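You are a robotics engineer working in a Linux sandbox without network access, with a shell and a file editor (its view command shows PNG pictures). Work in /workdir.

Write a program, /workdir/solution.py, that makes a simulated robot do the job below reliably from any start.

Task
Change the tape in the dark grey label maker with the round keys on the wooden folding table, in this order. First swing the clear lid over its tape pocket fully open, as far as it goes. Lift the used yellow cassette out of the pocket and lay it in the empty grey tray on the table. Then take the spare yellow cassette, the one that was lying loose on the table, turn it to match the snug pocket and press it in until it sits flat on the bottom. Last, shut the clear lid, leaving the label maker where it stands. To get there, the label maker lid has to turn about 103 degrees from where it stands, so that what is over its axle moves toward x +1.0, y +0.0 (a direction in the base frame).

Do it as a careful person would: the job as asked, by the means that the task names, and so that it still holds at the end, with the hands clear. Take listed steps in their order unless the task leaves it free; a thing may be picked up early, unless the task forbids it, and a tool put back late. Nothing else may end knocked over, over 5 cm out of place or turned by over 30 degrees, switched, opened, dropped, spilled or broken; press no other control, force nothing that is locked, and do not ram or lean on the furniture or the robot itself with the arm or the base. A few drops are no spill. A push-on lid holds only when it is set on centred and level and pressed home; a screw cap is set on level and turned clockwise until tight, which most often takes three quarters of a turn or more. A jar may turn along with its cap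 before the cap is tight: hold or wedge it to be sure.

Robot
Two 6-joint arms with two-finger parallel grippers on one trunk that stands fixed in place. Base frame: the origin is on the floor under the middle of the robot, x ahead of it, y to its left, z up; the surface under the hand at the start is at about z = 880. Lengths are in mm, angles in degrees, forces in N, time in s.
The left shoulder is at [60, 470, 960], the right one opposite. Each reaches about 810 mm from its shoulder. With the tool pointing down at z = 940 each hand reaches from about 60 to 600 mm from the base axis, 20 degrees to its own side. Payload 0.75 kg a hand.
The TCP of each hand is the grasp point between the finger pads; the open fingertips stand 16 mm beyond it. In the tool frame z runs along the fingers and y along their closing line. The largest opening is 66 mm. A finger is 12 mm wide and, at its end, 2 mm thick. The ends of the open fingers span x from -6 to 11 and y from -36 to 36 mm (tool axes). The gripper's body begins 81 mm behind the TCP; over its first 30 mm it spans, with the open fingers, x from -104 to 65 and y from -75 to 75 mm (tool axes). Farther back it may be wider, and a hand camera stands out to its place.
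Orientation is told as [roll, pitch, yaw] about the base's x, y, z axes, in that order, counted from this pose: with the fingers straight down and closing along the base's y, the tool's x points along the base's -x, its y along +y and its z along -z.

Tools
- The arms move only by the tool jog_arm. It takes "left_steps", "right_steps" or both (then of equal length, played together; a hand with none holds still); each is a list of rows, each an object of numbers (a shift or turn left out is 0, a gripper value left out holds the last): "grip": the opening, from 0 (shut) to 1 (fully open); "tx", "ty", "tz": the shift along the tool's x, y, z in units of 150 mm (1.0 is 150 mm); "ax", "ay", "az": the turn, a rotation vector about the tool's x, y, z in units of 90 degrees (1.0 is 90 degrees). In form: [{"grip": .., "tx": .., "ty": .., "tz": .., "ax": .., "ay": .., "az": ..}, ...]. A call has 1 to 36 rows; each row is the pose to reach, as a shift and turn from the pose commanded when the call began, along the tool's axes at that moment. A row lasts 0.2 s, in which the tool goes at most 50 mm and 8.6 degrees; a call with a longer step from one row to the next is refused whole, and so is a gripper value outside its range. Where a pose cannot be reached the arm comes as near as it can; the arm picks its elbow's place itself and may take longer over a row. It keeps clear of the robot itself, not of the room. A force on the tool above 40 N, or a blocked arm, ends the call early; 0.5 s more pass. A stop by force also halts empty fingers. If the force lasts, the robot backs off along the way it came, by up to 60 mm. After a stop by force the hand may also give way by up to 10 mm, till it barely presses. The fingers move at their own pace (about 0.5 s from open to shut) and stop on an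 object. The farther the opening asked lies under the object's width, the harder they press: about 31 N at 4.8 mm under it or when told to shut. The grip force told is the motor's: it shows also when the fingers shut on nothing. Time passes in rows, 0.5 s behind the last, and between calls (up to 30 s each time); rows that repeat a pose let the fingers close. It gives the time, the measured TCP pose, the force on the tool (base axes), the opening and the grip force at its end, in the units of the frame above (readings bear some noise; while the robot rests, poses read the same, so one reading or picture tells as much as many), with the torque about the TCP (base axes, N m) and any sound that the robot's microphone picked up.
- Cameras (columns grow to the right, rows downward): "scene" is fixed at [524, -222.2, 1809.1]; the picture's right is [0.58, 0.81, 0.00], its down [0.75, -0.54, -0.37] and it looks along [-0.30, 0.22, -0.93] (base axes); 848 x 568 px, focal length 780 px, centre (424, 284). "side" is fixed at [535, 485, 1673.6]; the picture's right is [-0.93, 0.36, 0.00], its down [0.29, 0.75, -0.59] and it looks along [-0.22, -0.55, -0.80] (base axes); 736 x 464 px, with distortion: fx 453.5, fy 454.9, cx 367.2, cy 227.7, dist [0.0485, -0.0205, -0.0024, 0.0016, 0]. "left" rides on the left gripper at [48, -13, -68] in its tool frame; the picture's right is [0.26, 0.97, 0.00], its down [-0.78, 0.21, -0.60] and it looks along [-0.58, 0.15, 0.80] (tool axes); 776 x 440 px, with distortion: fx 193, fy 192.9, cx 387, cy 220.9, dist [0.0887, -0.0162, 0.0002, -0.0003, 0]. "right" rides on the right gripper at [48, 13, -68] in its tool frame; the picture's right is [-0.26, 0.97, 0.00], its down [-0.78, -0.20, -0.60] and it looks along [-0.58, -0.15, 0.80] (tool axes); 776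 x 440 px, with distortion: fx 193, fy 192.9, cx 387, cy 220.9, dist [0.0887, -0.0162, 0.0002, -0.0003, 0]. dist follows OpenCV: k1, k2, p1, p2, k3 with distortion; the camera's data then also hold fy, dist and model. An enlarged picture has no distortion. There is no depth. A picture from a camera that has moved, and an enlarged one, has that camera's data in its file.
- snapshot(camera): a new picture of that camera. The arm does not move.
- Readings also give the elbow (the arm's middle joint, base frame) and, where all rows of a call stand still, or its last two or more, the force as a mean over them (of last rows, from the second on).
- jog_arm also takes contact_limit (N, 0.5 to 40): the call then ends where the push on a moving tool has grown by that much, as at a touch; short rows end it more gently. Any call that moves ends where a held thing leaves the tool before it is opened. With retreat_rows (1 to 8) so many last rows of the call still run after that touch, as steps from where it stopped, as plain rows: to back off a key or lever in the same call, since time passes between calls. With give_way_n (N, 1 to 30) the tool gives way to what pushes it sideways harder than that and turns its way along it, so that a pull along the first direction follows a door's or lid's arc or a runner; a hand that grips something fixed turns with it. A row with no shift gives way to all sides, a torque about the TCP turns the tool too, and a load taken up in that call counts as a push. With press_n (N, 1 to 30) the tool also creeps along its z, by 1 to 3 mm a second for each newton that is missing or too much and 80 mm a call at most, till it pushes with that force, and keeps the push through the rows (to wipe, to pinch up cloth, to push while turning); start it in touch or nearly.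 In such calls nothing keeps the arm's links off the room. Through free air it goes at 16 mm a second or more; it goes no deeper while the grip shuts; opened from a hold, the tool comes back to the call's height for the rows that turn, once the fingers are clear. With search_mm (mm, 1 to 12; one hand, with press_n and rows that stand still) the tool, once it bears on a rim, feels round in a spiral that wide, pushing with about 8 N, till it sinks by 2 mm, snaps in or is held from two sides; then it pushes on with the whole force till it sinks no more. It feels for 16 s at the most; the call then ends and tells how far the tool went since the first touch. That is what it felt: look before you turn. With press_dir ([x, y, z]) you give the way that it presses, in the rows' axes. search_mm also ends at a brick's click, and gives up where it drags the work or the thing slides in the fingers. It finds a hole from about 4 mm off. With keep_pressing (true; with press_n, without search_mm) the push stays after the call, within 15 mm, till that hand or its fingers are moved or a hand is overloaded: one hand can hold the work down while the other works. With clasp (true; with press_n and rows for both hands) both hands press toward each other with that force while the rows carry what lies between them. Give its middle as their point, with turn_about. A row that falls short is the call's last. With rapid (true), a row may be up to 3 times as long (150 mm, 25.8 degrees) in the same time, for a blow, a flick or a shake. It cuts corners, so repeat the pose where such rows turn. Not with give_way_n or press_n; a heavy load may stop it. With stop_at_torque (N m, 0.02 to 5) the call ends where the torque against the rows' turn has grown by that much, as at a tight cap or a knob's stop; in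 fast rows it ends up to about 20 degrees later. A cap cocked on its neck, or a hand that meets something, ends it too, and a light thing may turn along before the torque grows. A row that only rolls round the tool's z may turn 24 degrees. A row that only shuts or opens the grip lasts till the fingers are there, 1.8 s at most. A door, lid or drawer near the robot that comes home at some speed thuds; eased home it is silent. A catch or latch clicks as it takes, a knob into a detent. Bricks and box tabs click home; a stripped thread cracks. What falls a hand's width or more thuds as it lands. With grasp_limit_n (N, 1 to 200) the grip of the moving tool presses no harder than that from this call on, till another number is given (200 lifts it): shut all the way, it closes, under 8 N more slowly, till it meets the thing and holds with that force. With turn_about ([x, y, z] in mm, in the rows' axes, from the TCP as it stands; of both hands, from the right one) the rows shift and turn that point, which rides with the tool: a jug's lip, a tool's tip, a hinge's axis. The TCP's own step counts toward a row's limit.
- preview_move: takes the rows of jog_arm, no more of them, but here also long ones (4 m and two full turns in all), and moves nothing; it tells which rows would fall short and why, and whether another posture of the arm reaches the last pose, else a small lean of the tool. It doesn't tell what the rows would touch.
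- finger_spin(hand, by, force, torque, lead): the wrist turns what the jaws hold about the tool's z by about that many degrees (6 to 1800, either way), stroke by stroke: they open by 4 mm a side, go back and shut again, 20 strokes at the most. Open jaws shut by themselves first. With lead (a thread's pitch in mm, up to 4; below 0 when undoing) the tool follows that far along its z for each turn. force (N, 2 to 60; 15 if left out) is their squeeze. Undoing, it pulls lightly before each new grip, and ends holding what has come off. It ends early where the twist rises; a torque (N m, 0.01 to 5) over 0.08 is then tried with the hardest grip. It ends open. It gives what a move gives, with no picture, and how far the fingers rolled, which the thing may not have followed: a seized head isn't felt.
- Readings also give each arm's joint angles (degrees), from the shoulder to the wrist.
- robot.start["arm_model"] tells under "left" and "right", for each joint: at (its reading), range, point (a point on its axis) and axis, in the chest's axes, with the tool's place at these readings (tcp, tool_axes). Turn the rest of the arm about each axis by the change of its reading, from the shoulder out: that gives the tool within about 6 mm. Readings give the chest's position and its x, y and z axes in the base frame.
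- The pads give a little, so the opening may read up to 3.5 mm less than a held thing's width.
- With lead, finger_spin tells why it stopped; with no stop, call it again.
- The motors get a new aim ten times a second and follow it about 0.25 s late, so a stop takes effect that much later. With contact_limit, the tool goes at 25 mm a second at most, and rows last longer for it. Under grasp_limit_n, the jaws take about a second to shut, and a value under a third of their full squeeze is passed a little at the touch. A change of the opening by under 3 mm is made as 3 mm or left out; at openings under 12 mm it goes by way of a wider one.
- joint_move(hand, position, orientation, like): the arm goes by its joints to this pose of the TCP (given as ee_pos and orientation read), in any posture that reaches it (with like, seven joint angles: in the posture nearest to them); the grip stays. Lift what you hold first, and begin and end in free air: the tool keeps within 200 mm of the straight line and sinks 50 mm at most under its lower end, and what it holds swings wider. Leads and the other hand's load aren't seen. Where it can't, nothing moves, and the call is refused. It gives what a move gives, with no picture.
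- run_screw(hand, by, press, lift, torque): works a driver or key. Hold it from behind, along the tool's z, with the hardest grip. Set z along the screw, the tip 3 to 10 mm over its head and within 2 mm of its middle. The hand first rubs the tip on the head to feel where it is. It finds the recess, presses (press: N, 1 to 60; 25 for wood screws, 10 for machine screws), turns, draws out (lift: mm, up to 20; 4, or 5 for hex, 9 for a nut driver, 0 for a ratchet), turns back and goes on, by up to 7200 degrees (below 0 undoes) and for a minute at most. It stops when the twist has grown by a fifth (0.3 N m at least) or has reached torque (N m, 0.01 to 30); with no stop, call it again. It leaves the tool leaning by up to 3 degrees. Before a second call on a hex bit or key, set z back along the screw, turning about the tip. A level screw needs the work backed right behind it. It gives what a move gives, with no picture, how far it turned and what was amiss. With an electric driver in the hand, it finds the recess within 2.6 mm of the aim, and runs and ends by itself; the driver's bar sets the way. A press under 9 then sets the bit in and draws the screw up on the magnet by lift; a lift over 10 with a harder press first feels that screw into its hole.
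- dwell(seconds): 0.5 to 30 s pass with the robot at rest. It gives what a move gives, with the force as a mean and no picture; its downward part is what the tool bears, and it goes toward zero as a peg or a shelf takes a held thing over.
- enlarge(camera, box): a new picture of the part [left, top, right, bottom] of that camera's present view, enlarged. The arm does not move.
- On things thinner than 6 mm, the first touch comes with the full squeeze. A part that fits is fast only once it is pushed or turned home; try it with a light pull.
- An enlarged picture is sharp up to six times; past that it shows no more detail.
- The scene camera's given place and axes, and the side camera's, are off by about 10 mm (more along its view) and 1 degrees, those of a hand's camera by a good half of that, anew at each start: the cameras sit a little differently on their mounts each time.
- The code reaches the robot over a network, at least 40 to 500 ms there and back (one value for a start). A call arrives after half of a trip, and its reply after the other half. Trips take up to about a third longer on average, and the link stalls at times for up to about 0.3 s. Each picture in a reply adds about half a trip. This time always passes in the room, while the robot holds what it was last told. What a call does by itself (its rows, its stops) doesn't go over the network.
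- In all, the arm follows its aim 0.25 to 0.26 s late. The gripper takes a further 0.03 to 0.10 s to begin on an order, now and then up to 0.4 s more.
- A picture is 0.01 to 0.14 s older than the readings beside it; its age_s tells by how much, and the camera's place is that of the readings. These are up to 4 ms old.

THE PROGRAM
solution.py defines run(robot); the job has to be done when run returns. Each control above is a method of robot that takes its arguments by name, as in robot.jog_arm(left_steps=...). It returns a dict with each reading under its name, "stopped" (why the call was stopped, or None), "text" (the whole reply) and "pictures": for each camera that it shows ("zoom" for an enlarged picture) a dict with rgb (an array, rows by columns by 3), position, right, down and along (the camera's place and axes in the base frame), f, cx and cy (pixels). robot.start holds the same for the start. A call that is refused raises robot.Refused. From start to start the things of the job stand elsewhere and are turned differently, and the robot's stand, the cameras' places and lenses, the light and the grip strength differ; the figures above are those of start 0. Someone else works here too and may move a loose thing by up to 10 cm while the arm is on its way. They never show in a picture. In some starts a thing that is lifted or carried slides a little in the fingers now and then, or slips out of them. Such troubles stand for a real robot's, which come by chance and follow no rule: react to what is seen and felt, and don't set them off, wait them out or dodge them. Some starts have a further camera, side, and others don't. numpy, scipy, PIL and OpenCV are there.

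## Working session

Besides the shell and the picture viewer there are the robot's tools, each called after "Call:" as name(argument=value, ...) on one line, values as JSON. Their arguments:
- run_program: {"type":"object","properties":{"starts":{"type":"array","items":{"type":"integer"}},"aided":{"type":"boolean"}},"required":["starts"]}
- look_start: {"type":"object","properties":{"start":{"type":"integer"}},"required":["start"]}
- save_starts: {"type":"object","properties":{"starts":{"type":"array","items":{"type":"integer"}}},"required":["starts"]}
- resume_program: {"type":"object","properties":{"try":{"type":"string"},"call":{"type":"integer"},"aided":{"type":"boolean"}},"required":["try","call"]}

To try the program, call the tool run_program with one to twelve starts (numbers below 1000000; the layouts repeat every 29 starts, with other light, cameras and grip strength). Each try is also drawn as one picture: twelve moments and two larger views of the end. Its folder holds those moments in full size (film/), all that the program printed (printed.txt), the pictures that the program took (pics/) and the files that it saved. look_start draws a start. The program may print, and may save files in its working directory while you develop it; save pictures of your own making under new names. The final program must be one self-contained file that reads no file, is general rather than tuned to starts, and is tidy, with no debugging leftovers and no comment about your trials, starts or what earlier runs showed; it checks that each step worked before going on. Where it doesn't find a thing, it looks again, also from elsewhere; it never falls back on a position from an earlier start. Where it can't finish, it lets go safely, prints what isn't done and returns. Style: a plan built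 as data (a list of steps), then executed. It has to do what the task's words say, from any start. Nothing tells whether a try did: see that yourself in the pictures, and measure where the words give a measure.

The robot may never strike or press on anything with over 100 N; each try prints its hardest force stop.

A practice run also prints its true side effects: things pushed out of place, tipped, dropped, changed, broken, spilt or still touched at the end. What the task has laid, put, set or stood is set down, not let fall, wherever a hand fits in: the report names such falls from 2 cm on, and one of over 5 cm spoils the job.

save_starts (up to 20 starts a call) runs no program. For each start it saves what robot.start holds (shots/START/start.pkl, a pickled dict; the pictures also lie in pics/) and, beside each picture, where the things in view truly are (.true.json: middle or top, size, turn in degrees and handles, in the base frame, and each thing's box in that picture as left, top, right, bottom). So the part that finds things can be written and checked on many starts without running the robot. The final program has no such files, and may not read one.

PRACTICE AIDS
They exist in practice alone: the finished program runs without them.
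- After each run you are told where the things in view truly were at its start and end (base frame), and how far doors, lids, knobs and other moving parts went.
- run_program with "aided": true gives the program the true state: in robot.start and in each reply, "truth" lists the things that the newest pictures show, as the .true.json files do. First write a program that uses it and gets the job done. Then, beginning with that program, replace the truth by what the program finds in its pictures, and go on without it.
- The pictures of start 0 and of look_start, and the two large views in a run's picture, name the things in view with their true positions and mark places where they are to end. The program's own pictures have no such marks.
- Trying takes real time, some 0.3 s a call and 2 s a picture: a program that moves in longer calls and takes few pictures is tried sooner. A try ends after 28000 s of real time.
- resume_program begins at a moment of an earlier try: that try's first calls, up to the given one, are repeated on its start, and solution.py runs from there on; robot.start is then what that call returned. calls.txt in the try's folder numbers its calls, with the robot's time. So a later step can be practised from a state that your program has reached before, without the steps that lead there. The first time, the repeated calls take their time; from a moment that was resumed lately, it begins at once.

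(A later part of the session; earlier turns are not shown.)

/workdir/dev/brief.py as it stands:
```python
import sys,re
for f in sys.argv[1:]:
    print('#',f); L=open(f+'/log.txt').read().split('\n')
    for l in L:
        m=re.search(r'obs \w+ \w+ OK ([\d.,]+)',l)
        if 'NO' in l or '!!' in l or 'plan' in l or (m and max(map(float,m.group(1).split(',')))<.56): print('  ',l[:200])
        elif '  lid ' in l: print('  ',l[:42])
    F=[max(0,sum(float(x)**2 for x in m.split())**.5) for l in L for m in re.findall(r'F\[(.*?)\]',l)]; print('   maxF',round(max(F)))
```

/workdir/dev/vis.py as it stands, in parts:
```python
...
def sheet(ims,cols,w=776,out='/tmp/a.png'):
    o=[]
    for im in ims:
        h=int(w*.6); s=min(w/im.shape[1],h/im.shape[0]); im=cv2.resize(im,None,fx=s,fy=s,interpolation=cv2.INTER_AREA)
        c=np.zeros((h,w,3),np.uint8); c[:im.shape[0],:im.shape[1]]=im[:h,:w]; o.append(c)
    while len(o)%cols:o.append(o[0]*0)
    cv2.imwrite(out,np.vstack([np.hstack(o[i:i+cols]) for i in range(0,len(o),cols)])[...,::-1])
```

Call:
run_program(starts=[16,2,6,10,18,3], aided=true)

```text
start 16: the program ran to its end; ended at 278 s after 168 calls; force stops 0; side effects: none; picture: runs/014_start16/film.png
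truly, at the start (base frame, mm): label maker lid middle [508.0, 0.0, 925.0], turned to -0.0 degrees (shut 0.0, open 105.0); label tape cassette middle [510.0, 0.0, 905.0], turned -90.0 degrees; odds and ends tray middle [414.0, -286.0, 895.0], turned -88.0 degrees; spare tape cassette middle [357.0, 153.0, 889.0], turned 148.0 degrees; label maker tape bay top [510.0, 0.0, 896.0], turned -90.0 degrees; label maker power key middle [372.0, 35.0, 923.0], slid to -0.0 (shut 0.0, open 4.0); label maker print key middle [372.0, -35.0, 923.0], slid to -0.0 (shut 0.0, open 4.0); label maker socks key middle [407.0, 40.0, 923.0], slid to -0.0 (shut 0.0, open 4.0); label maker sheets key middle [407.0, -40.0, 923.0], slid to -0.0 (shut 0.0, open 4.0); label maker towels key middle [407.0, 0.0, 923.0], slid to -0.0 (shut 0.0, open 4.0); label maker middle [450.0, -40.0, 900.0], turned -90.0 degrees; stain brush middle [570.0, 190.0, 897.0], turned -80.0 degrees; sponge middle [570.0, 320.0, 896.0]
truly, at the end (base frame, mm): label maker lid middle [564.0, -1.0, 968.0], turned to 105.0 degrees (shut 0.0, open 105.0); label tape cassette middle [416.0, -309.0, 893.0], turned -148.0 degrees; odds and ends tray middle [414.0, -286.0, 895.0], turned -88.0 degrees; spare tape cassette middle [511.0, 0.0, 905.0], turned 90.0 degrees; label maker tape bay top [511.0, 0.0, 896.0], turned -90.0 degrees; label maker print key middle [372.0, -34.0, 923.0], slid to -0.0 (shut 0.0, open 4.0); label maker power key middle [373.0, 36.0, 923.0], slid to -0.0 (shut 0.0, open 4.0); label maker sheets key middle [407.0, -39.0, 923.0], slid to -0.0 (shut 0.0, open 4.0); label maker socks key middle [408.0, 41.0, 923.0], slid to -0.0 (shut 0.0, open 4.0); yellow dishcloth middle [393.0, -502.0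, 881.0], its own corners [[299.0, -408.0, 881.0], [286.0, -576.0, 881.0], [482.0, -592.0, 883.0], [496.0, -425.0, 881.0]], 100% lying open; label maker towels key middle [408.0, 1.0, 923.0], slid to -0.0 (shut 0.0, open 4.0); label maker middle [450.0, -40.0, 900.0], turned -90.0 degrees
truly, parts that move: label maker lid turns from 0 (shut) to 105 (open) degrees: -0 at the start, -0 to 105 on the way, 105 at the end; label maker power key slides from 0 (shut) to 4 (open) mm: -0 at the start, -0 to -0 on the way, -0 at the end; label maker print key slides from 0 (shut) to 4 (open) mm: -0 at the start, -0 to -0 on the way, -0 at the end; label maker socks key slides from 0 (shut) to 4 (open) mm: -0 at the start, -0 to -0 on the way, -0 at the end; label maker sheets key slides from 0 (shut) to 4 (open) mm: -0 at the start, -0 to -0 on the way, -0 at the end; label maker towels key slides from 0 (shut) to 4 (open) mm: -0 at the start, -0 to -0 on the way, -0 at the end; kitchen scale tare button slides from 0 (shut) to 2 (open) mm: -0 at the start, -0 to -0 on the way, -0 at the end; clothes peg leg turns from 0 (shut) to 22 (open) degrees: -0 at the start, -0 to -0 on the way, -0 at the end
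lay the used cassette in the tray: the right hand does not see the tray where it was
press the spare cassette flat: the right hand does not see the maker where it was
press the spare cassette flat: the right hand does not see the maker where it was
press the spare cassette flat: the right hand does not see the maker where it was
Not done: press the spare cassette flat; shut the lid

start 2: the program ran to its end; ended at 208 s after 146 calls; force stops 0; side effects: none; picture: runs/014_start2/film.png
truly, at the start (base frame, mm): label maker lid middle [458.0, 100.0, 925.0], turned to -0.0 degrees (shut 0.0, open 105.0); label tape cassette middle [460.0, 100.0, 905.0], turned -90.0 degrees; odds and ends tray middle [333.0, -170.0, 895.0], turned 67.0 degrees; spare tape cassette middle [396.0, 388.0, 889.0], turned -152.0 degrees; label maker tape bay top [460.0, 100.0, 896.0], turned -90.0 degrees; label maker print key middle [322.0, 65.0, 923.0], slid to -0.0 (shut 0.0, open 4.0); label maker power key middle [322.0, 135.0, 923.0], slid to -0.0 (shut 0.0, open 4.0); label maker socks key middle [357.0, 140.0, 923.0], slid to -0.0 (shut 0.0, open 4.0); label maker sheets key middle [357.0, 60.0, 923.0], slid to -0.0 (shut 0.0, open 4.0); label maker towels key middle [357.0, 100.0, 923.0], slid to -0.0 (shut 0.0, open 4.0); label maker middle [400.0, 60.0, 900.0], turned -90.0 degrees; stain brush middle [520.0, 290.0, 897.0], turned -80.0 degrees; sponge middle [520.0, 420.0, 896.0]; label maker plug middle [640.0, 225.0, 894.0], turned 0.0 degrees; brass door key middle [635.0, 295.0, 881.0], turned -70.0 degrees; label maker cord middle [610.0, 112.0, 890.0]
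truly, at the end (base frame, mm): label maker lid middle [458.0, 100.0, 925.0], turned to -0.0 degrees (shut 0.0, open 105.0); label tape cassette middle [347.0, -148.0, 893.0], turned -144.0 degrees; odds and ends tray middle [333.0, -170.0, 895.0], turned 67.0 degrees; spare tape cassette middle [460.0, 99.0, 905.0], turned 89.0 degrees; label maker tape bay top [460.0, 100.0, 896.0], turned -91.0 degrees; label maker power key middle [322.0, 136.0, 923.0], slid to -0.0 (shut 0.0, open 4.0); label maker socks key middle [357.0, 141.0, 923.0], slid to -0.0 (shut 0.0, open 4.0); yellow dishcloth middle [343.0, -402.0, 881.0], its own corners [[249.0, -308.0, 881.0], [236.0, -476.0, 881.0], [432.0, -492.0, 883.0], [446.0, -325.0, 881.0]], 100% lying open; label maker towels key middle [357.0, 101.0, 923.0], slid to -0.0 (shut 0.0, open 4.0); label maker print key middle [322.0, 66.0, 923.0], slid to -0.0 (shut 0.0, open 4.0); label maker sheets key middle [357.0, 61.0, 923.0], slid to -0.0 (shut 0.0, open 4.0); label maker middle [400.0, 60.0, 900.0], turned -91.0 degrees; kitchen scale tare button middle [514.0, -335.0, 899.0], slid to -0.0 (shut 0.0, open 2.0); stain brush middle [520.0, 290.0, 897.0], turned -80.0 degrees; sponge middle [520.0, 420.0, 896.0]
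truly, parts that move: label maker lid turns from 0 (shut) to 105 (open) degrees: -0 at the start, -0 to 105 on the way, -0 at the end; label maker print key slides from 0 (shut) to 4 (open) mm: -0 at the start, -0 to -0 on the way, -0 at the end; label maker power key slides from 0 (shut) to 4 (open) mm: -0 at the start, -0 to -0 on the way, -0 at the end; label maker socks key slides from 0 (shut) to 4 (open) mm: -0 at the start, -0 to -0 on the way, -0 at the end; label maker sheets key slides from 0 (shut) to 4 (open) mm: -0 at the start, -0 to -0 on the way, -0 at the end; label maker towels key slides from 0 (shut) to 4 (open) mm: -0 at the start, -0 to -0 on the way, -0 at the end; kitchen scale tare button slides from 0 (shut) to 2 (open) mm: -0 at the start, -0 to -0 on the way, -0 at the end
The tape is changed and the lid is shut.

start 6: the program ran to its end; ended at 503 s after 281 calls; force stops 0; side effects: none; picture: runs/014_start6/film.png
truly, at the start (base frame, mm): label maker lid middle [508.0, 50.0, 925.0], turned to -0.0 degrees (shut 0.0, open 105.0); label tape cassette middle [510.0, 50.0, 905.0], turned -90.0 degrees; odds and ends tray middle [378.0, -253.0, 895.0], turned 157.0 degrees; spare tape cassette middle [481.0, 174.0, 889.0], turned 154.0 degrees; label maker tape bay top [510.0, 50.0, 896.0], turned -90.0 degrees; label maker power key middle [372.0, 85.0, 923.0], slid to -0.0 (shut 0.0, open 4.0); label maker print key middle [372.0, 15.0, 923.0], slid to -0.0 (shut 0.0, open 4.0); label maker socks key middle [407.0, 90.0, 923.0], slid to -0.0 (shut 0.0, open 4.0); label maker towels key middle [407.0, 50.0, 923.0], slid to -0.0 (shut 0.0, open 4.0); label maker sheets key middle [407.0, 10.0, 923.0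], slid to -0.0 (shut 0.0, open 4.0); label maker middle [450.0, 10.0, 900.0], turned -90.0 degrees; stain brush middle [570.0, 240.0, 897.0], turned -80.0 degrees; yellow dishcloth middle [393.0, -452.0, 881.0], its own corners [[299.0, -358.0, 881.0], [286.0, -526.0, 881.0], [482.0, -542.0, 883.0], [496.0, -375.0, 881.0]], 100% lying open; sponge middle [570.0, 370.0, 896.0]; label maker cord middle [660.0, 62.0, 890.0]
truly, at the end (base frame, mm): label maker lid middle [564.0, 47.0, 968.0], turned to 105.0 degrees (shut 0.0, open 105.0); label tape cassette middle [304.0, 65.0, 889.0], turned -86.0 degrees; odds and ends tray middle [378.0, -253.0, 895.0], turned 157.0 degrees; spare tape cassette middle [481.0, 174.0, 889.0], turned 154.0 degrees; label maker tape bay top [511.0, 48.0, 896.0], turned -91.0 degrees; label maker power key middle [374.0, 86.0, 923.0], slid to -0.0 (shut 0.0, open 4.0); label maker socks key middle [409.0, 90.0, 923.0], slid to -0.0 (shut 0.0, open 4.0); yellow dishcloth middle [393.0, -452.0, 881.0], its own corners [[299.0, -358.0, 881.0], [286.0, -526.0, 881.0], [482.0, -542.0, 883.0], [496.0, -375.0, 881.0]], 100% lying open; label maker towels key middle [408.0, 50.0, 923.0], slid to -0.0 (shut 0.0, open 4.0); label maker print key middle [372.0, 16.0, 923.0], slid to -0.0 (shut 0.0, open 4.0); label maker sheets key middle [407.0, 10.0, 923.0], slid to -0.0 (shut 0.0, open 4.0); label maker middle [450.0, 10.0, 900.0], turned -91.0 degrees; stain brush middle [570.0, 240.0, 897.0], turned -80.0 degrees; kitchen scale tare button middle [564.0, -385.0, 899.0], slid to -0.0 (shut 0.0, open 2.0)
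truly, parts that move: label maker lid turns from 0 (shut) to 105 (open) degrees: -0 at the start, -0 to 105 on the way, 105 at the end; label maker power key slides from 0 (shut) to 4 (open) mm: -0 at the start, -0 to -0 on the way, -0 at the end; label maker print key slides from 0 (shut) to 4 (open) mm: -0 at the start, -0 to -0 on the way, -0 at the end; label maker socks key slides from 0 (shut) to 4 (open) mm: -0 at the start, -0 to -0 on the way, -0 at the end; label maker towels key slides from 0 (shut) to 4 (open) mm: -0 at the start, -0 to -0 on the way, -0 at the end; label maker sheets key slides from 0 (shut) to 4 (open) mm: -0 at the start, -0 to -0 on the way, -0 at the end; kitchen scale tare button slides from 0 (shut) to 2 (open) mm: -0 at the start, -0 to -0 on the way, -0 at the end; sock drawer slides from 0 (shut) to 336 (open) mm: -0 at the start, -0 to -0 on the way, -0 at the end
lay the used cassette in the tray: the right hand does not see the tray where it was
lay the used cassette in the tray: the right hand does not see the tray where it was
lay the used cassette in the tray: the right hand does not see the tray where it was
lay the used cassette in the tray: the right hand does not see the tray where it was
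lay the used cassette in the tray: the right hand does not see the tray where it was
Not done: lay the used cassette in the tray; put the spare cassette in the pocket; press the spare cassette flat; shut the lid

start 10: the program ran to its end; ended at 275 s after 174 calls; force stops 0; side effects: none; picture: runs/014_start10/film.png
truly, at the start (base frame, mm): label maker lid middle [508.0, 50.0, 925.0], turned to -0.0 degrees (shut 0.0, open 105.0); label tape cassette middle [510.0, 50.0, 905.0], turned -90.0 degrees; odds and ends tray middle [380.0, -226.0, 895.0], turned -13.0 degrees; spare tape cassette middle [436.0, 317.0, 889.0], turned 70.0 degrees; label maker tape bay top [510.0, 50.0, 896.0], turned -90.0 degrees; label maker print key middle [372.0, 15.0, 923.0], slid to -0.0 (shut 0.0, open 4.0); label maker sheets key middle [407.0, 10.0, 923.0], slid to -0.0 (shut 0.0, open 4.0); label maker power key middle [372.0, 85.0, 923.0], slid to -0.0 (shut 0.0, open 4.0); label maker socks key middle [407.0, 90.0, 923.0], slid to -0.0 (shut 0.0, open 4.0); label maker towels key middle [407.0, 50.0, 923.0], slid to -0.0 (shut 0.0, open 4.0); label maker middle [450.0, 10.0, 900.0], turned -90.0 degrees; stain brush middle [570.0, 240.0, 897.0], turned -80.0 degrees; sponge middle [570.0, 370.0, 896.0]; sock drawer middle [497.0, -180.0, 750.0], slid to -0.0 (shut 0.0, open 336.0); yellow dishcloth middle [393.0, -452.0, 881.0], its own corners [[299.0, -358.0, 881.0], [286.0, -526.0, 881.0], [482.0, -542.0, 883.0], [496.0, -375.0, 881.0]], 100% lying open; stain kit drawer middle [497.0, 260.0, 750.0], slid to 0.0 (shut 0.0, open 336.0)
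truly, at the end (base frame, mm): label maker lid middle [508.0, 49.0, 925.0], turned to -0.0 degrees (shut 0.0, open 105.0); label tape cassette middle [385.0, -225.0, 893.0], turned -132.0 degrees; odds and ends tray middle [380.0, -226.0, 895.0], turned -13.0 degrees; spare tape cassette middle [514.0, 47.0, 905.0], turned 89.0 degrees; label maker tape bay top [511.0, 49.0, 896.0], turned -91.0 degrees; label maker power key middle [373.0, 86.0, 923.0], slid to -0.0 (shut 0.0, open 4.0); label maker socks key middle [408.0, 90.0, 923.0], slid to -0.0 (shut 0.0, open 4.0); label maker towels key middle [408.0, 50.0, 923.0], slid to -0.0 (shut 0.0, open 4.0); label maker print key middle [372.0, 16.0, 923.0], slid to -0.0 (shut 0.0, open 4.0); yellow dishcloth middle [393.0, -452.0, 881.0], its own corners [[299.0, -358.0, 881.0], [286.0, -526.0, 881.0], [482.0, -542.0, 883.0], [496.0, -375.0, 881.0]], 100% lying open; label maker sheets key middle [407.0, 10.0, 923.0], slid to -0.0 (shut 0.0, open 4.0); label maker middle [450.0, 10.0, 900.0], turned -91.0 degrees; stain brush middle [570.0, 240.0, 897.0], turned -80.0 degrees
truly, parts that move: label maker lid turns from 0 (shut) to 105 (open) degrees: -0 at the start, -0 to 105 on the way, -0 at the end; label maker print key slides from 0 (shut) to 4 (open) mm: -0 at the start, -0 to -0 on the way, -0 at the end; label maker sheets key slides from 0 (shut) to 4 (open) mm: -0 at the start, -0 to -0 on the way, -0 at the end; label maker power key slides from 0 (shut) to 4 (open) mm: -0 at the start, -0 to -0 on the way, -0 at the end; label maker socks key slides from 0 (shut) to 4 (open) mm: -0 at the start, -0 to -0 on the way, -0 at the end; label maker towels key slides from 0 (shut) to 4 (open) mm: -0 at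 the start, -0 to -0 on the way, -0 at the end; sock drawer slides from 0 (shut) to 336 (open) mm: -0 at the start, -0 to -0 on the way, -0 at the end; stain kit drawer slides from 0 (shut) to 336 (open) mm: 0 at the start, 0 to 0 on the way, 0 at the end
The tape is changed and the lid is shut.

start 18: the program ran to its end; ended at 351 s after 233 calls; force stops 0; side effects: none; picture: runs/014_start18/film.png
truly, at the start (base frame, mm): label maker lid middle [458.0, 0.0, 925.0], turned to -0.0 degrees (shut 0.0, open 105.0); label tape cassette middle [460.0, 0.0, 905.0], turned -90.0 degrees; odds and ends tray middle [344.0, -297.0, 895.0], turned 75.0 degrees; spare tape cassette middle [357.0, 127.0, 889.0], turned -33.0 degrees; label maker tape bay top [460.0, 0.0, 896.0], turned -90.0 degrees; label maker power key middle [322.0, 35.0, 923.0], slid to -0.0 (shut 0.0, open 4.0); label maker socks key middle [357.0, 40.0, 923.0], slid to -0.0 (shut 0.0, open 4.0); label maker print key middle [322.0, -35.0, 923.0], slid to -0.0 (shut 0.0, open 4.0); label maker towels key middle [357.0, 0.0, 923.0], slid to -0.0 (shut 0.0, open 4.0); label maker sheets key middle [357.0, -40.0, 923.0], slid to -0.0 (shut 0.0, open 4.0); label maker middle [400.0, -40.0, 900.0], turned -90.0 degrees; stain brush middle [520.0, 190.0, 897.0], turned -80.0 degrees; sponge middle [520.0, 320.0, 896.0]; label maker cord middle [610.0, 12.0, 890.0]; label maker plug middle [640.0, 125.0, 894.0], turned 0.0 degrees; brass door key middle [635.0, 195.0, 881.0], turned -70.0 degrees
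truly, at the end (base frame, mm): label maker lid middle [458.0, -1.0, 925.0], turned to -0.0 degrees (shut 0.0, open 105.0); label tape cassette middle [345.0, -294.0, 893.0], turned -104.0 degrees; odds and ends tray middle [343.0, -297.0, 895.0], turned 75.0 degrees; spare tape cassette middle [461.0, -3.0, 905.0], turned 88.0 degrees; label maker tape bay top [460.0, -1.0, 896.0], turned -91.0 degrees; label maker power key middle [323.0, 36.0, 923.0], slid to -0.0 (shut 0.0, open 4.0); label maker print key middle [322.0, -34.0, 923.0], slid to -0.0 (shut 0.0, open 4.0); label maker socks key middle [358.0, 41.0, 923.0], slid to -0.0 (shut 0.0, open 4.0); label maker sheets key middle [357.0, -39.0, 923.0], slid to -0.0 (shut 0.0, open 4.0); yellow dishcloth middle [343.0, -502.0, 881.0], its own corners [[249.0, -408.0, 881.0], [236.0, -576.0, 881.0], [432.0, -592.0, 883.0], [446.0, -425.0, 881.0]], 100% lying open; label maker towels key middle [357.0, 1.0, 923.0], slid to -0.0 (shut 0.0, open 4.0); label maker middle [400.0, -40.0, 900.0], turned -91.0 degrees; sponge middle [520.0, 320.0, 896.0]; stain brush middle [520.0, 190.0, 897.0], turned -80.0 degrees; kitchen scale tare button middle [514.0, -435.0, 899.0], slid to -0.0 (shut 0.0, open 2.0); sock drawer middle [447.0, -230.0, 750.0], slid to -0.0 (shut 0.0, open 336.0)
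truly, parts that move: label maker lid turns from 0 (shut) to 105 (open) degrees: -0 at the start, -0 to 105 on the way, -0 at the end; label maker power key slides from 0 (shut) to 4 (open) mm: -0 at the start, -0 to -0 on the way, -0 at the end; label maker socks key slides from 0 (shut) to 4 (open) mm: -0 at the start, -0 to -0 on the way, -0 at the end; label maker print key slides from 0 (shut) to 4 (open) mm: -0 at the start, -0 to -0 on the way, -0 at the end; label maker towels key slides from 0 (shut) to 4 (open) mm: -0 at the start, -0 to -0 on the way, -0 at the end; label maker sheets key slides from 0 (shut) to 4 (open) mm: -0 at the start, -0 to -0 on the way, -0 at the end; kitchen scale tare button slides from 0 (shut) to 2 (open) mm: -0 at the start, -0 to -0 on the way, -0 at the end; clothes peg leg turns from 0 (shut) to 22 (open) degrees: -0 at the start, -0 to -0 on the way, -0 at the end
lay the used cassette in the tray: the right arm cannot reach the place
lay the used cassette in the tray: the right hand does not see the tray where it was
The tape is changed and the lid is shut.

start 3: the program ran to its end; ended at 237 s after 166 calls; force stops 0; side effects: none; picture: runs/014_start3/film.png
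truly, at the start (base frame, mm): label maker lid middle [458.0, 50.0, 925.0], turned to -0.0 degrees (shut 0.0, open 105.0); label tape cassette middle [460.0, 50.0, 905.0], turned -90.0 degrees; odds and ends tray middle [358.0, -246.0, 895.0], turned -143.0 degrees; spare tape cassette middle [352.0, 239.0, 889.0], turned -5.0 degrees; label maker tape bay top [460.0, 50.0, 896.0], turned -90.0 degrees; label maker power key middle [322.0, 85.0, 923.0], slid to -0.0 (shut 0.0, open 4.0); label maker socks key middle [357.0, 90.0, 923.0], slid to -0.0 (shut 0.0, open 4.0); label maker print key middle [322.0, 15.0, 923.0], slid to -0.0 (shut 0.0, open 4.0); label maker towels key middle [357.0, 50.0, 923.0], slid to -0.0 (shut 0.0, open 4.0); label maker sheets key middle [357.0, 10.0, 923.0], slid to -0.0 (shut 0.0, open 4.0); label maker middle [400.0, 10.0, 900.0], turned -90.0 degrees; stain brush middle [520.0, 240.0, 897.0], turned -80.0 degrees; label maker cord middle [610.0, 62.0, 890.0]; sponge middle [520.0, 370.0, 896.0]; kitchen scale tare button middle [514.0, -385.0, 899.0], slid to -0.0 (shut 0.0, open 2.0); label maker plug middle [640.0, 175.0, 894.0], turned 0.0 degrees
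truly, at the end (base frame, mm): label maker lid middle [458.0, 51.0, 925.0], turned to -0.0 degrees (shut 0.0, open 105.0); label tape cassette middle [359.0, -246.0, 893.0], turned -144.0 degrees; odds and ends tray middle [358.0, -246.0, 895.0], turned -143.0 degrees; spare tape cassette middle [462.0, 49.0, 905.0], turned -91.0 degrees; label maker tape bay top [460.0, 51.0, 896.0], turned -90.0 degrees; label maker power key middle [322.0, 86.0, 923.0], slid to -0.0 (shut 0.0, open 4.0); label maker socks key middle [357.0, 91.0, 923.0], slid to -0.0 (shut 0.0, open 4.0); label maker towels key middle [357.0, 51.0, 923.0], slid to -0.0 (shut 0.0, open 4.0); yellow dishcloth middle [343.0, -452.0, 881.0], its own corners [[249.0, -358.0, 881.0], [236.0, -526.0, 881.0], [432.0, -542.0, 883.0], [446.0, -375.0, 881.0]], 100% lying open; label maker print key middle [322.0, 16.0, 923.0], slid to -0.0 (shut 0.0, open 4.0); label maker sheets key middle [357.0, 11.0, 923.0], slid to -0.0 (shut 0.0, open 4.0); label maker middle [400.0, 11.0, 900.0], turned -90.0 degrees; stain brush middle [520.0, 240.0, 897.0], turned -80.0 degrees; sponge middle [520.0, 370.0, 896.0]; kitchen scale tare button middle [514.0, -385.0, 899.0], slid to -0.0 (shut 0.0, open 2.0); stain kit drawer middle [447.0, 260.0, 750.0], slid to 0.0 (shut 0.0, open 336.0)
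truly, parts that move: label maker lid turns from 0 (shut) to 105 (open) degrees: -0 at the start, -0 to 105 on the way, -0 at the end; label maker power key slides from 0 (shut) to 4 (open) mm: -0 at the start, -0 to -0 on the way, -0 at the end; label maker socks key slides from 0 (shut) to 4 (open) mm: -0 at the start, -0 to -0 on the way, -0 at the end; label maker print key slides from 0 (shut) to 4 (open) mm: -0 at the start, -0 to -0 on the way, -0 at the end; label maker towels key slides from 0 (shut) to 4 (open) mm: -0 at the start, -0 to -0 on the way, -0 at the end; label maker sheets key slides from 0 (shut) to 4 (open) mm: -0 at the start, -0 to -0 on the way, -0 at the end; kitchen scale tare button slides from 0 (shut) to 2 (open) mm: -0 at the start, -0 to -0 on the way, -0 at the end; stain kit drawer slides from 0 (shut) to 336 (open) mm: 0 at the start, 0 to 0 on the way, 0 at the end
The tape is changed and the lid is shut.
```

```bash
cd /workdir/dev; python brief.py ../runs/014_start{16,6,18,2,10,3} | cut -c1-130 | awk '{if(c++<75)print}'
```

```text
# ../runs/014_start16
   59   lid scene 104.5 | lid 105 bay [511,0,
     plan right cost 12.4 head 0 lean 35 spin 0 tray [0. 0. 4.] -60
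   78   obs right used NO 0.55 [509.2   0.9 928.1] 0.2 t0.3 hold [ 0.  0. -0.] [-0.  0.  0.]
   78   obs right used NO 0.55 [509.2   0.9 928.1] 0.2 t0.3 hold [ 0.  0. -0.] [-0.  0.  0.]
   80   obs right tray NO 0.00 [ 414.8 -286.3  880.2] 2.2 t0.1 
   80   obs right tray NO 0.00 [ 414.8 -286.3  880.2] 2.2 t0.1 
   84   obs right tray NO 0.00 [ 415.  -286.1  880.3] 2.2 t0.0 
   84   obs right tray NO 0.00 [ 415.  -286.1  880.3] 2.2 t0.0 
     plan right cost 12.1 head 0 lean 35 spin 0 tray [0. 0. 4.] -60
   113   obs right tray NO 0.00,0.00,0.00,0.00 [ 413.9 -287.3  880.7] 2.1 t0.1 
     plan left cost 12.8 head 0 lean 35 spin 0 maker [ 0.  0. 16.] 0
   161   obs right maker NO 0.24 [511.9  -1.4 882.4] -0.1 t0.3 
   161   obs right maker NO 0.24 [511.9  -1.4 882.4] -0.1 t0.3 
   164   obs right maker NO 0.25 [511.9  -1.4 882.4] -0.1 t0.3 
   164   obs right maker NO 0.25 [511.9  -1.4 882.4] -0.1 t0.3 
   167   obs right maker NO 0.24 [511.9  -1.4 882.4] -0.1 t0.3 
   167   obs right maker NO 0.25 [511.9  -1.4 882.4] -0.1 t0.3 
   maxF 38
# ../runs/014_start6
   57   lid scene 105.0 | lid 105 bay [511,48
     plan left cost 1.7 head 0 lean 31 spin 0 maker [-195.  -50.    0.] 0
     plan right cost 0.7 head 0 lean 27 spin 0 tray [0. 0. 4.] -120
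   94   obs right used NO 0.00,0.18,0.00,0.00 [311.9   3.3 882.2] -1.6 t0.1 
   104   obs right tray NO 0.00,0.00,0.00 [ 373.6 -255.2  882.2] 67.0 t0.2 
   104   obs right tray NO 0.00,0.00,0.00 [ 373.6 -255.2  882.2] 67.0 t0.2 
   106   obs scene tray NO 0.41 [ 624.  -300.   882.2] -90.0 t0.0 
   107   obs scene tray NO 0.47 [465.   51.  882.2] -90.0 t0.0 
   108   obs scene tray NO 0.46 [ 627.  -345.   882.2] -90.0 t0.0 
   109   obs scene tray NO 0.47 [ 660.  -306.   882.2] -90.0 t0.0 
   113   obs right tray NO 0.00,0.00,0.00 [ 374.3 -259.7  882.4] 66.9 t0.1 
   113   obs right tray NO 0.00,0.00,0.48 [ 374.3 -259.7  882.4] 66.9 t0.1 
     plan right cost 1.6 head 0 lean 31 spin 0 tray [0. 0. 4.] -120
   140   obs right tray NO 0.00 [ 373.1 -255.5  881.9] 67.0 t0.1 
   140   obs right tray NO 0.00 [ 373.1 -255.5  881.9] 67.0 t0.1 
   142   obs scene tray NO 0.41 [ 624.  -300.   881.9] -90.0 t0.0 
   143   obs scene tray NO 0.47 [465.   51.  881.9] -90.0 t0.0 
   144   obs scene tray NO 0.46 [ 627.  -348.   881.9] -90.0 t0.0 
   145   obs scene tray NO 0.46 [ 660.  -309.   881.9] -90.0 t0.0 
   149   obs right tray NO 0.00 [ 373.2 -255.6  882. ] 66.8 t0.1 
   149   obs right tray NO 0.00 [ 373.2 -255.6  882. ] 66.8 t0.1 
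     plan right cost 1.6 head 0 lean 31 spin 0 tray [0. 0. 4.] -120
   181   obs right tray NO 0.00 [ 372.2 -256.3  881.9] 66.9 t0.1 
   181   obs right tray NO 0.00 [ 372.2 -256.3  881.9] 66.9 t0.1 
   183   obs scene tray NO 0.41 [ 624.  -300.   881.8] -90.0 t0.0 
   184   obs scene tray NO 0.47 [462.   51.  881.8] -90.0 t0.0 
   185   obs scene tray NO 0.46 [ 624.  -348.   881.8] -90.0 t0.0 
   186   obs scene tray NO 0.46 [ 657.  -309.   881.8] -90.0 t0.0 
   190   obs right tray NO 0.00 [ 372.3 -256.4  881.9] 66.8 t0.1 
   190   obs right tray NO 0.00 [ 372.3 -256.4  881.9] 66.8 t0.1 
     plan right cost 1.5 head 0 lean 31 spin 0 tray [0. 0. 4.] -120
   220   obs right tray NO 0.00 [ 372.1 -256.9  881.6] 66.9 t0.1 
   220   obs right tray NO 0.00 [ 372.1 -256.9  881.6] 66.9 t0.1 
   222   obs scene tray NO 0.41 [ 624.  -303.   881.6] -90.0 t0.0 
   223   obs scene tray NO 0.47 [462.   51.  881.6] -90.0 t0.0 
   224   obs scene tray NO 0.46 [ 624.  -348.   881.6] -90.0 t0.0 
   225   obs scene tray NO 0.47 [ 657.  -309.   881.6] -90.0 t0.0 
   229   obs right tray NO 0.00 [ 372.  -257.   881.6] 66.8 t0.1 
   229   obs right tray NO 0.00 [ 372.  -257.   881.6] 66.8 t0.1 
     plan right cost 1.5 head 0 lean 31 spin 0 tray [0. 0. 4.] -120
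   259   obs right tray NO 0.00,0.00 [ 372.  -257.7  881.4] 66.9 t0.1 
   259   obs right tray NO 0.00,0.00 [ 372.  -257.7  881.4] 66.9 t0.1 
   261   obs scene tray NO 0.41 [ 621.  -303.   881.4] -90.0 t0.0 
   262   obs scene tray NO 0.47 [462.   51.  881.4] -90.0 t0.0 
   263   obs scene tray NO 0.45 [ 624.  -348.   881.4] -90.0 t0.0 
   264   obs scene tray NO 0.46 [ 657.  -312.   881.4] -90.0 t0.0 
   268   obs right tray NO 0.00 [ 372.  -257.7  881.4] 66.9 t0.1 
   268   obs right tray NO 0.00 [ 372.  -257.7  881.4] 66.9 t0.1 
   maxF 29
# ../runs/014_start18
   60   lid scene 105.0 | lid 105 bay [461,-1
     plan right cost 4.2 head 0 lean 31 spin 0 tray [0. 0. 4.] -60
   79   obs right tray NO 0.00,0.00 [ 346.2 -298.3  879.1] -15.1 t0.1 
   79   obs right tray NO 0.00,0.00 [ 346.2 -298.3  879.1] -15.1 t0.1 
     plan right cost 3.6 head 0 lean 31 spin 0 maker [   0. -140.    0.] 0
```

```bash
cd /workdir/dev; python - <<'E'
import pickle,cv2
from vis import sheet
ims=[]
for s,idx in ((16,(78,80,161)),(6,(94,104,105)),(18,(79,))):
    C=pickle.load(open(f'../runs/014_start{s}/calls.pkl','rb'))
    for i in idx:
        im=C[i][2]['pictures']['zoom']['rgb'].copy(); cv2.putText(im,f'{s}:{i} {C[i][1]["box"]}',(5,25),0,.9,(255,0,0),2); ims.append(im)
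sheet(ims,3,520)
E
python brief.py ../runs/014_start{18,2,10,3} | cut -c1-130 | tail -n +6 | grep -v "scene tray NO"
```

```text
     plan right cost 3.6 head 0 lean 31 spin 0 maker [   0. -140.    0.] 0
     plan right cost 0.3 head 90 lean 31 spin 0 tray [0. 0. 4.] 60
   132   obs right tray NO 0.00 [ 584.2 -356.6  882.8] -89.7 t0.0 
   132   obs right tray NO 0.00 [ 584.2 -356.6  882.8] -89.7 t0.0 
   136   obs right tray NO 0.00,0.00 [ 345.4 -298.3  882.7] -15.1 t0.0 
   136   obs right tray NO 0.00,0.00 [ 345.4 -298.3  882.7] -15.1 t0.0 
     plan right cost 0.6 head 0 lean 31 spin 0 tray [0. 0. 4.] 0
     plan left cost 6.9 head 180 lean 31 spin 0 maker [ 0.  0. 16.] 180
   221   lid scene 105.0 | lid 105 bay [461,-
   233   lid scene -0.5 | lid -0 bay [460,-1,
   maxF 35
# ../runs/014_start2
   57   lid scene 104.5 | lid 105 bay [460,99
     plan left cost 10.2 head 0 lean 35 spin 0 tray [ 0. 25.  4.] -30
     plan left cost 1.5 head 180 lean 12 spin 180 maker [ 0.  0. 16.] 180
   135   lid scene 104.5 | lid 105 bay [460,9
   146   lid scene -1.0 | lid -0 bay [460,100
   maxF 29
# ../runs/014_start10
   55   lid scene 104.5 | lid 105 bay [511,49
     plan left cost 1.8 head 0 lean 31 spin 0 maker [-195.  -50.    0.] 0
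     plan right cost 0.6 head 0 lean 31 spin 0 tray [0. 0. 4.] -120
   102   obs right tray NO 0.00,0.00,0.00 [ 384.  -223.8  881.8] 77.6 t0.4 
     plan left cost 5.4 head 0 lean 31 spin 0 maker [ 0.  0. 16.] 0
   123   obs left spare NO 0.00,0.21,0.00,0.00 [434.1 320.7 882.1] -19.7 t0.0 
   162   lid scene 104.5 | lid 105 bay [511,4
   173   lid scene None | lid -0 bay [511,49,
   174   obs side maker NO 0.09 [511.1  53.9 881.5] 0.1 t0.2 
   174   lid side None | lid -0 bay [511,49,8
   maxF 29
# ../runs/014_start3
   56   lid scene 104.5 | lid 105 bay [460,51
     plan left cost 0.5 head 0 lean 31 spin 0 maker [-195.  -50.    0.] 0
     plan right cost 0.7 head 0 lean 22 spin 180 tray [0. 0. 4.] 0
   93   obs right maker OK 0.52,0.52,0.52,0.52 [459.7  53.1 879.3] 1.0 t0.1 
     plan left cost 1.0 head 180 lean 31 spin 0 maker [ 0.  0. 16.] 180
   154   lid scene 104.5 | lid 105 bay [460,5
   165   lid scene None | lid -0 bay [460,51,
   166   obs side maker NO 0.26 [458.5  53.6 878.9] 0.8 t0.1 
   166   lid side None | lid -0 bay [460,51,8
   maxF 26
```

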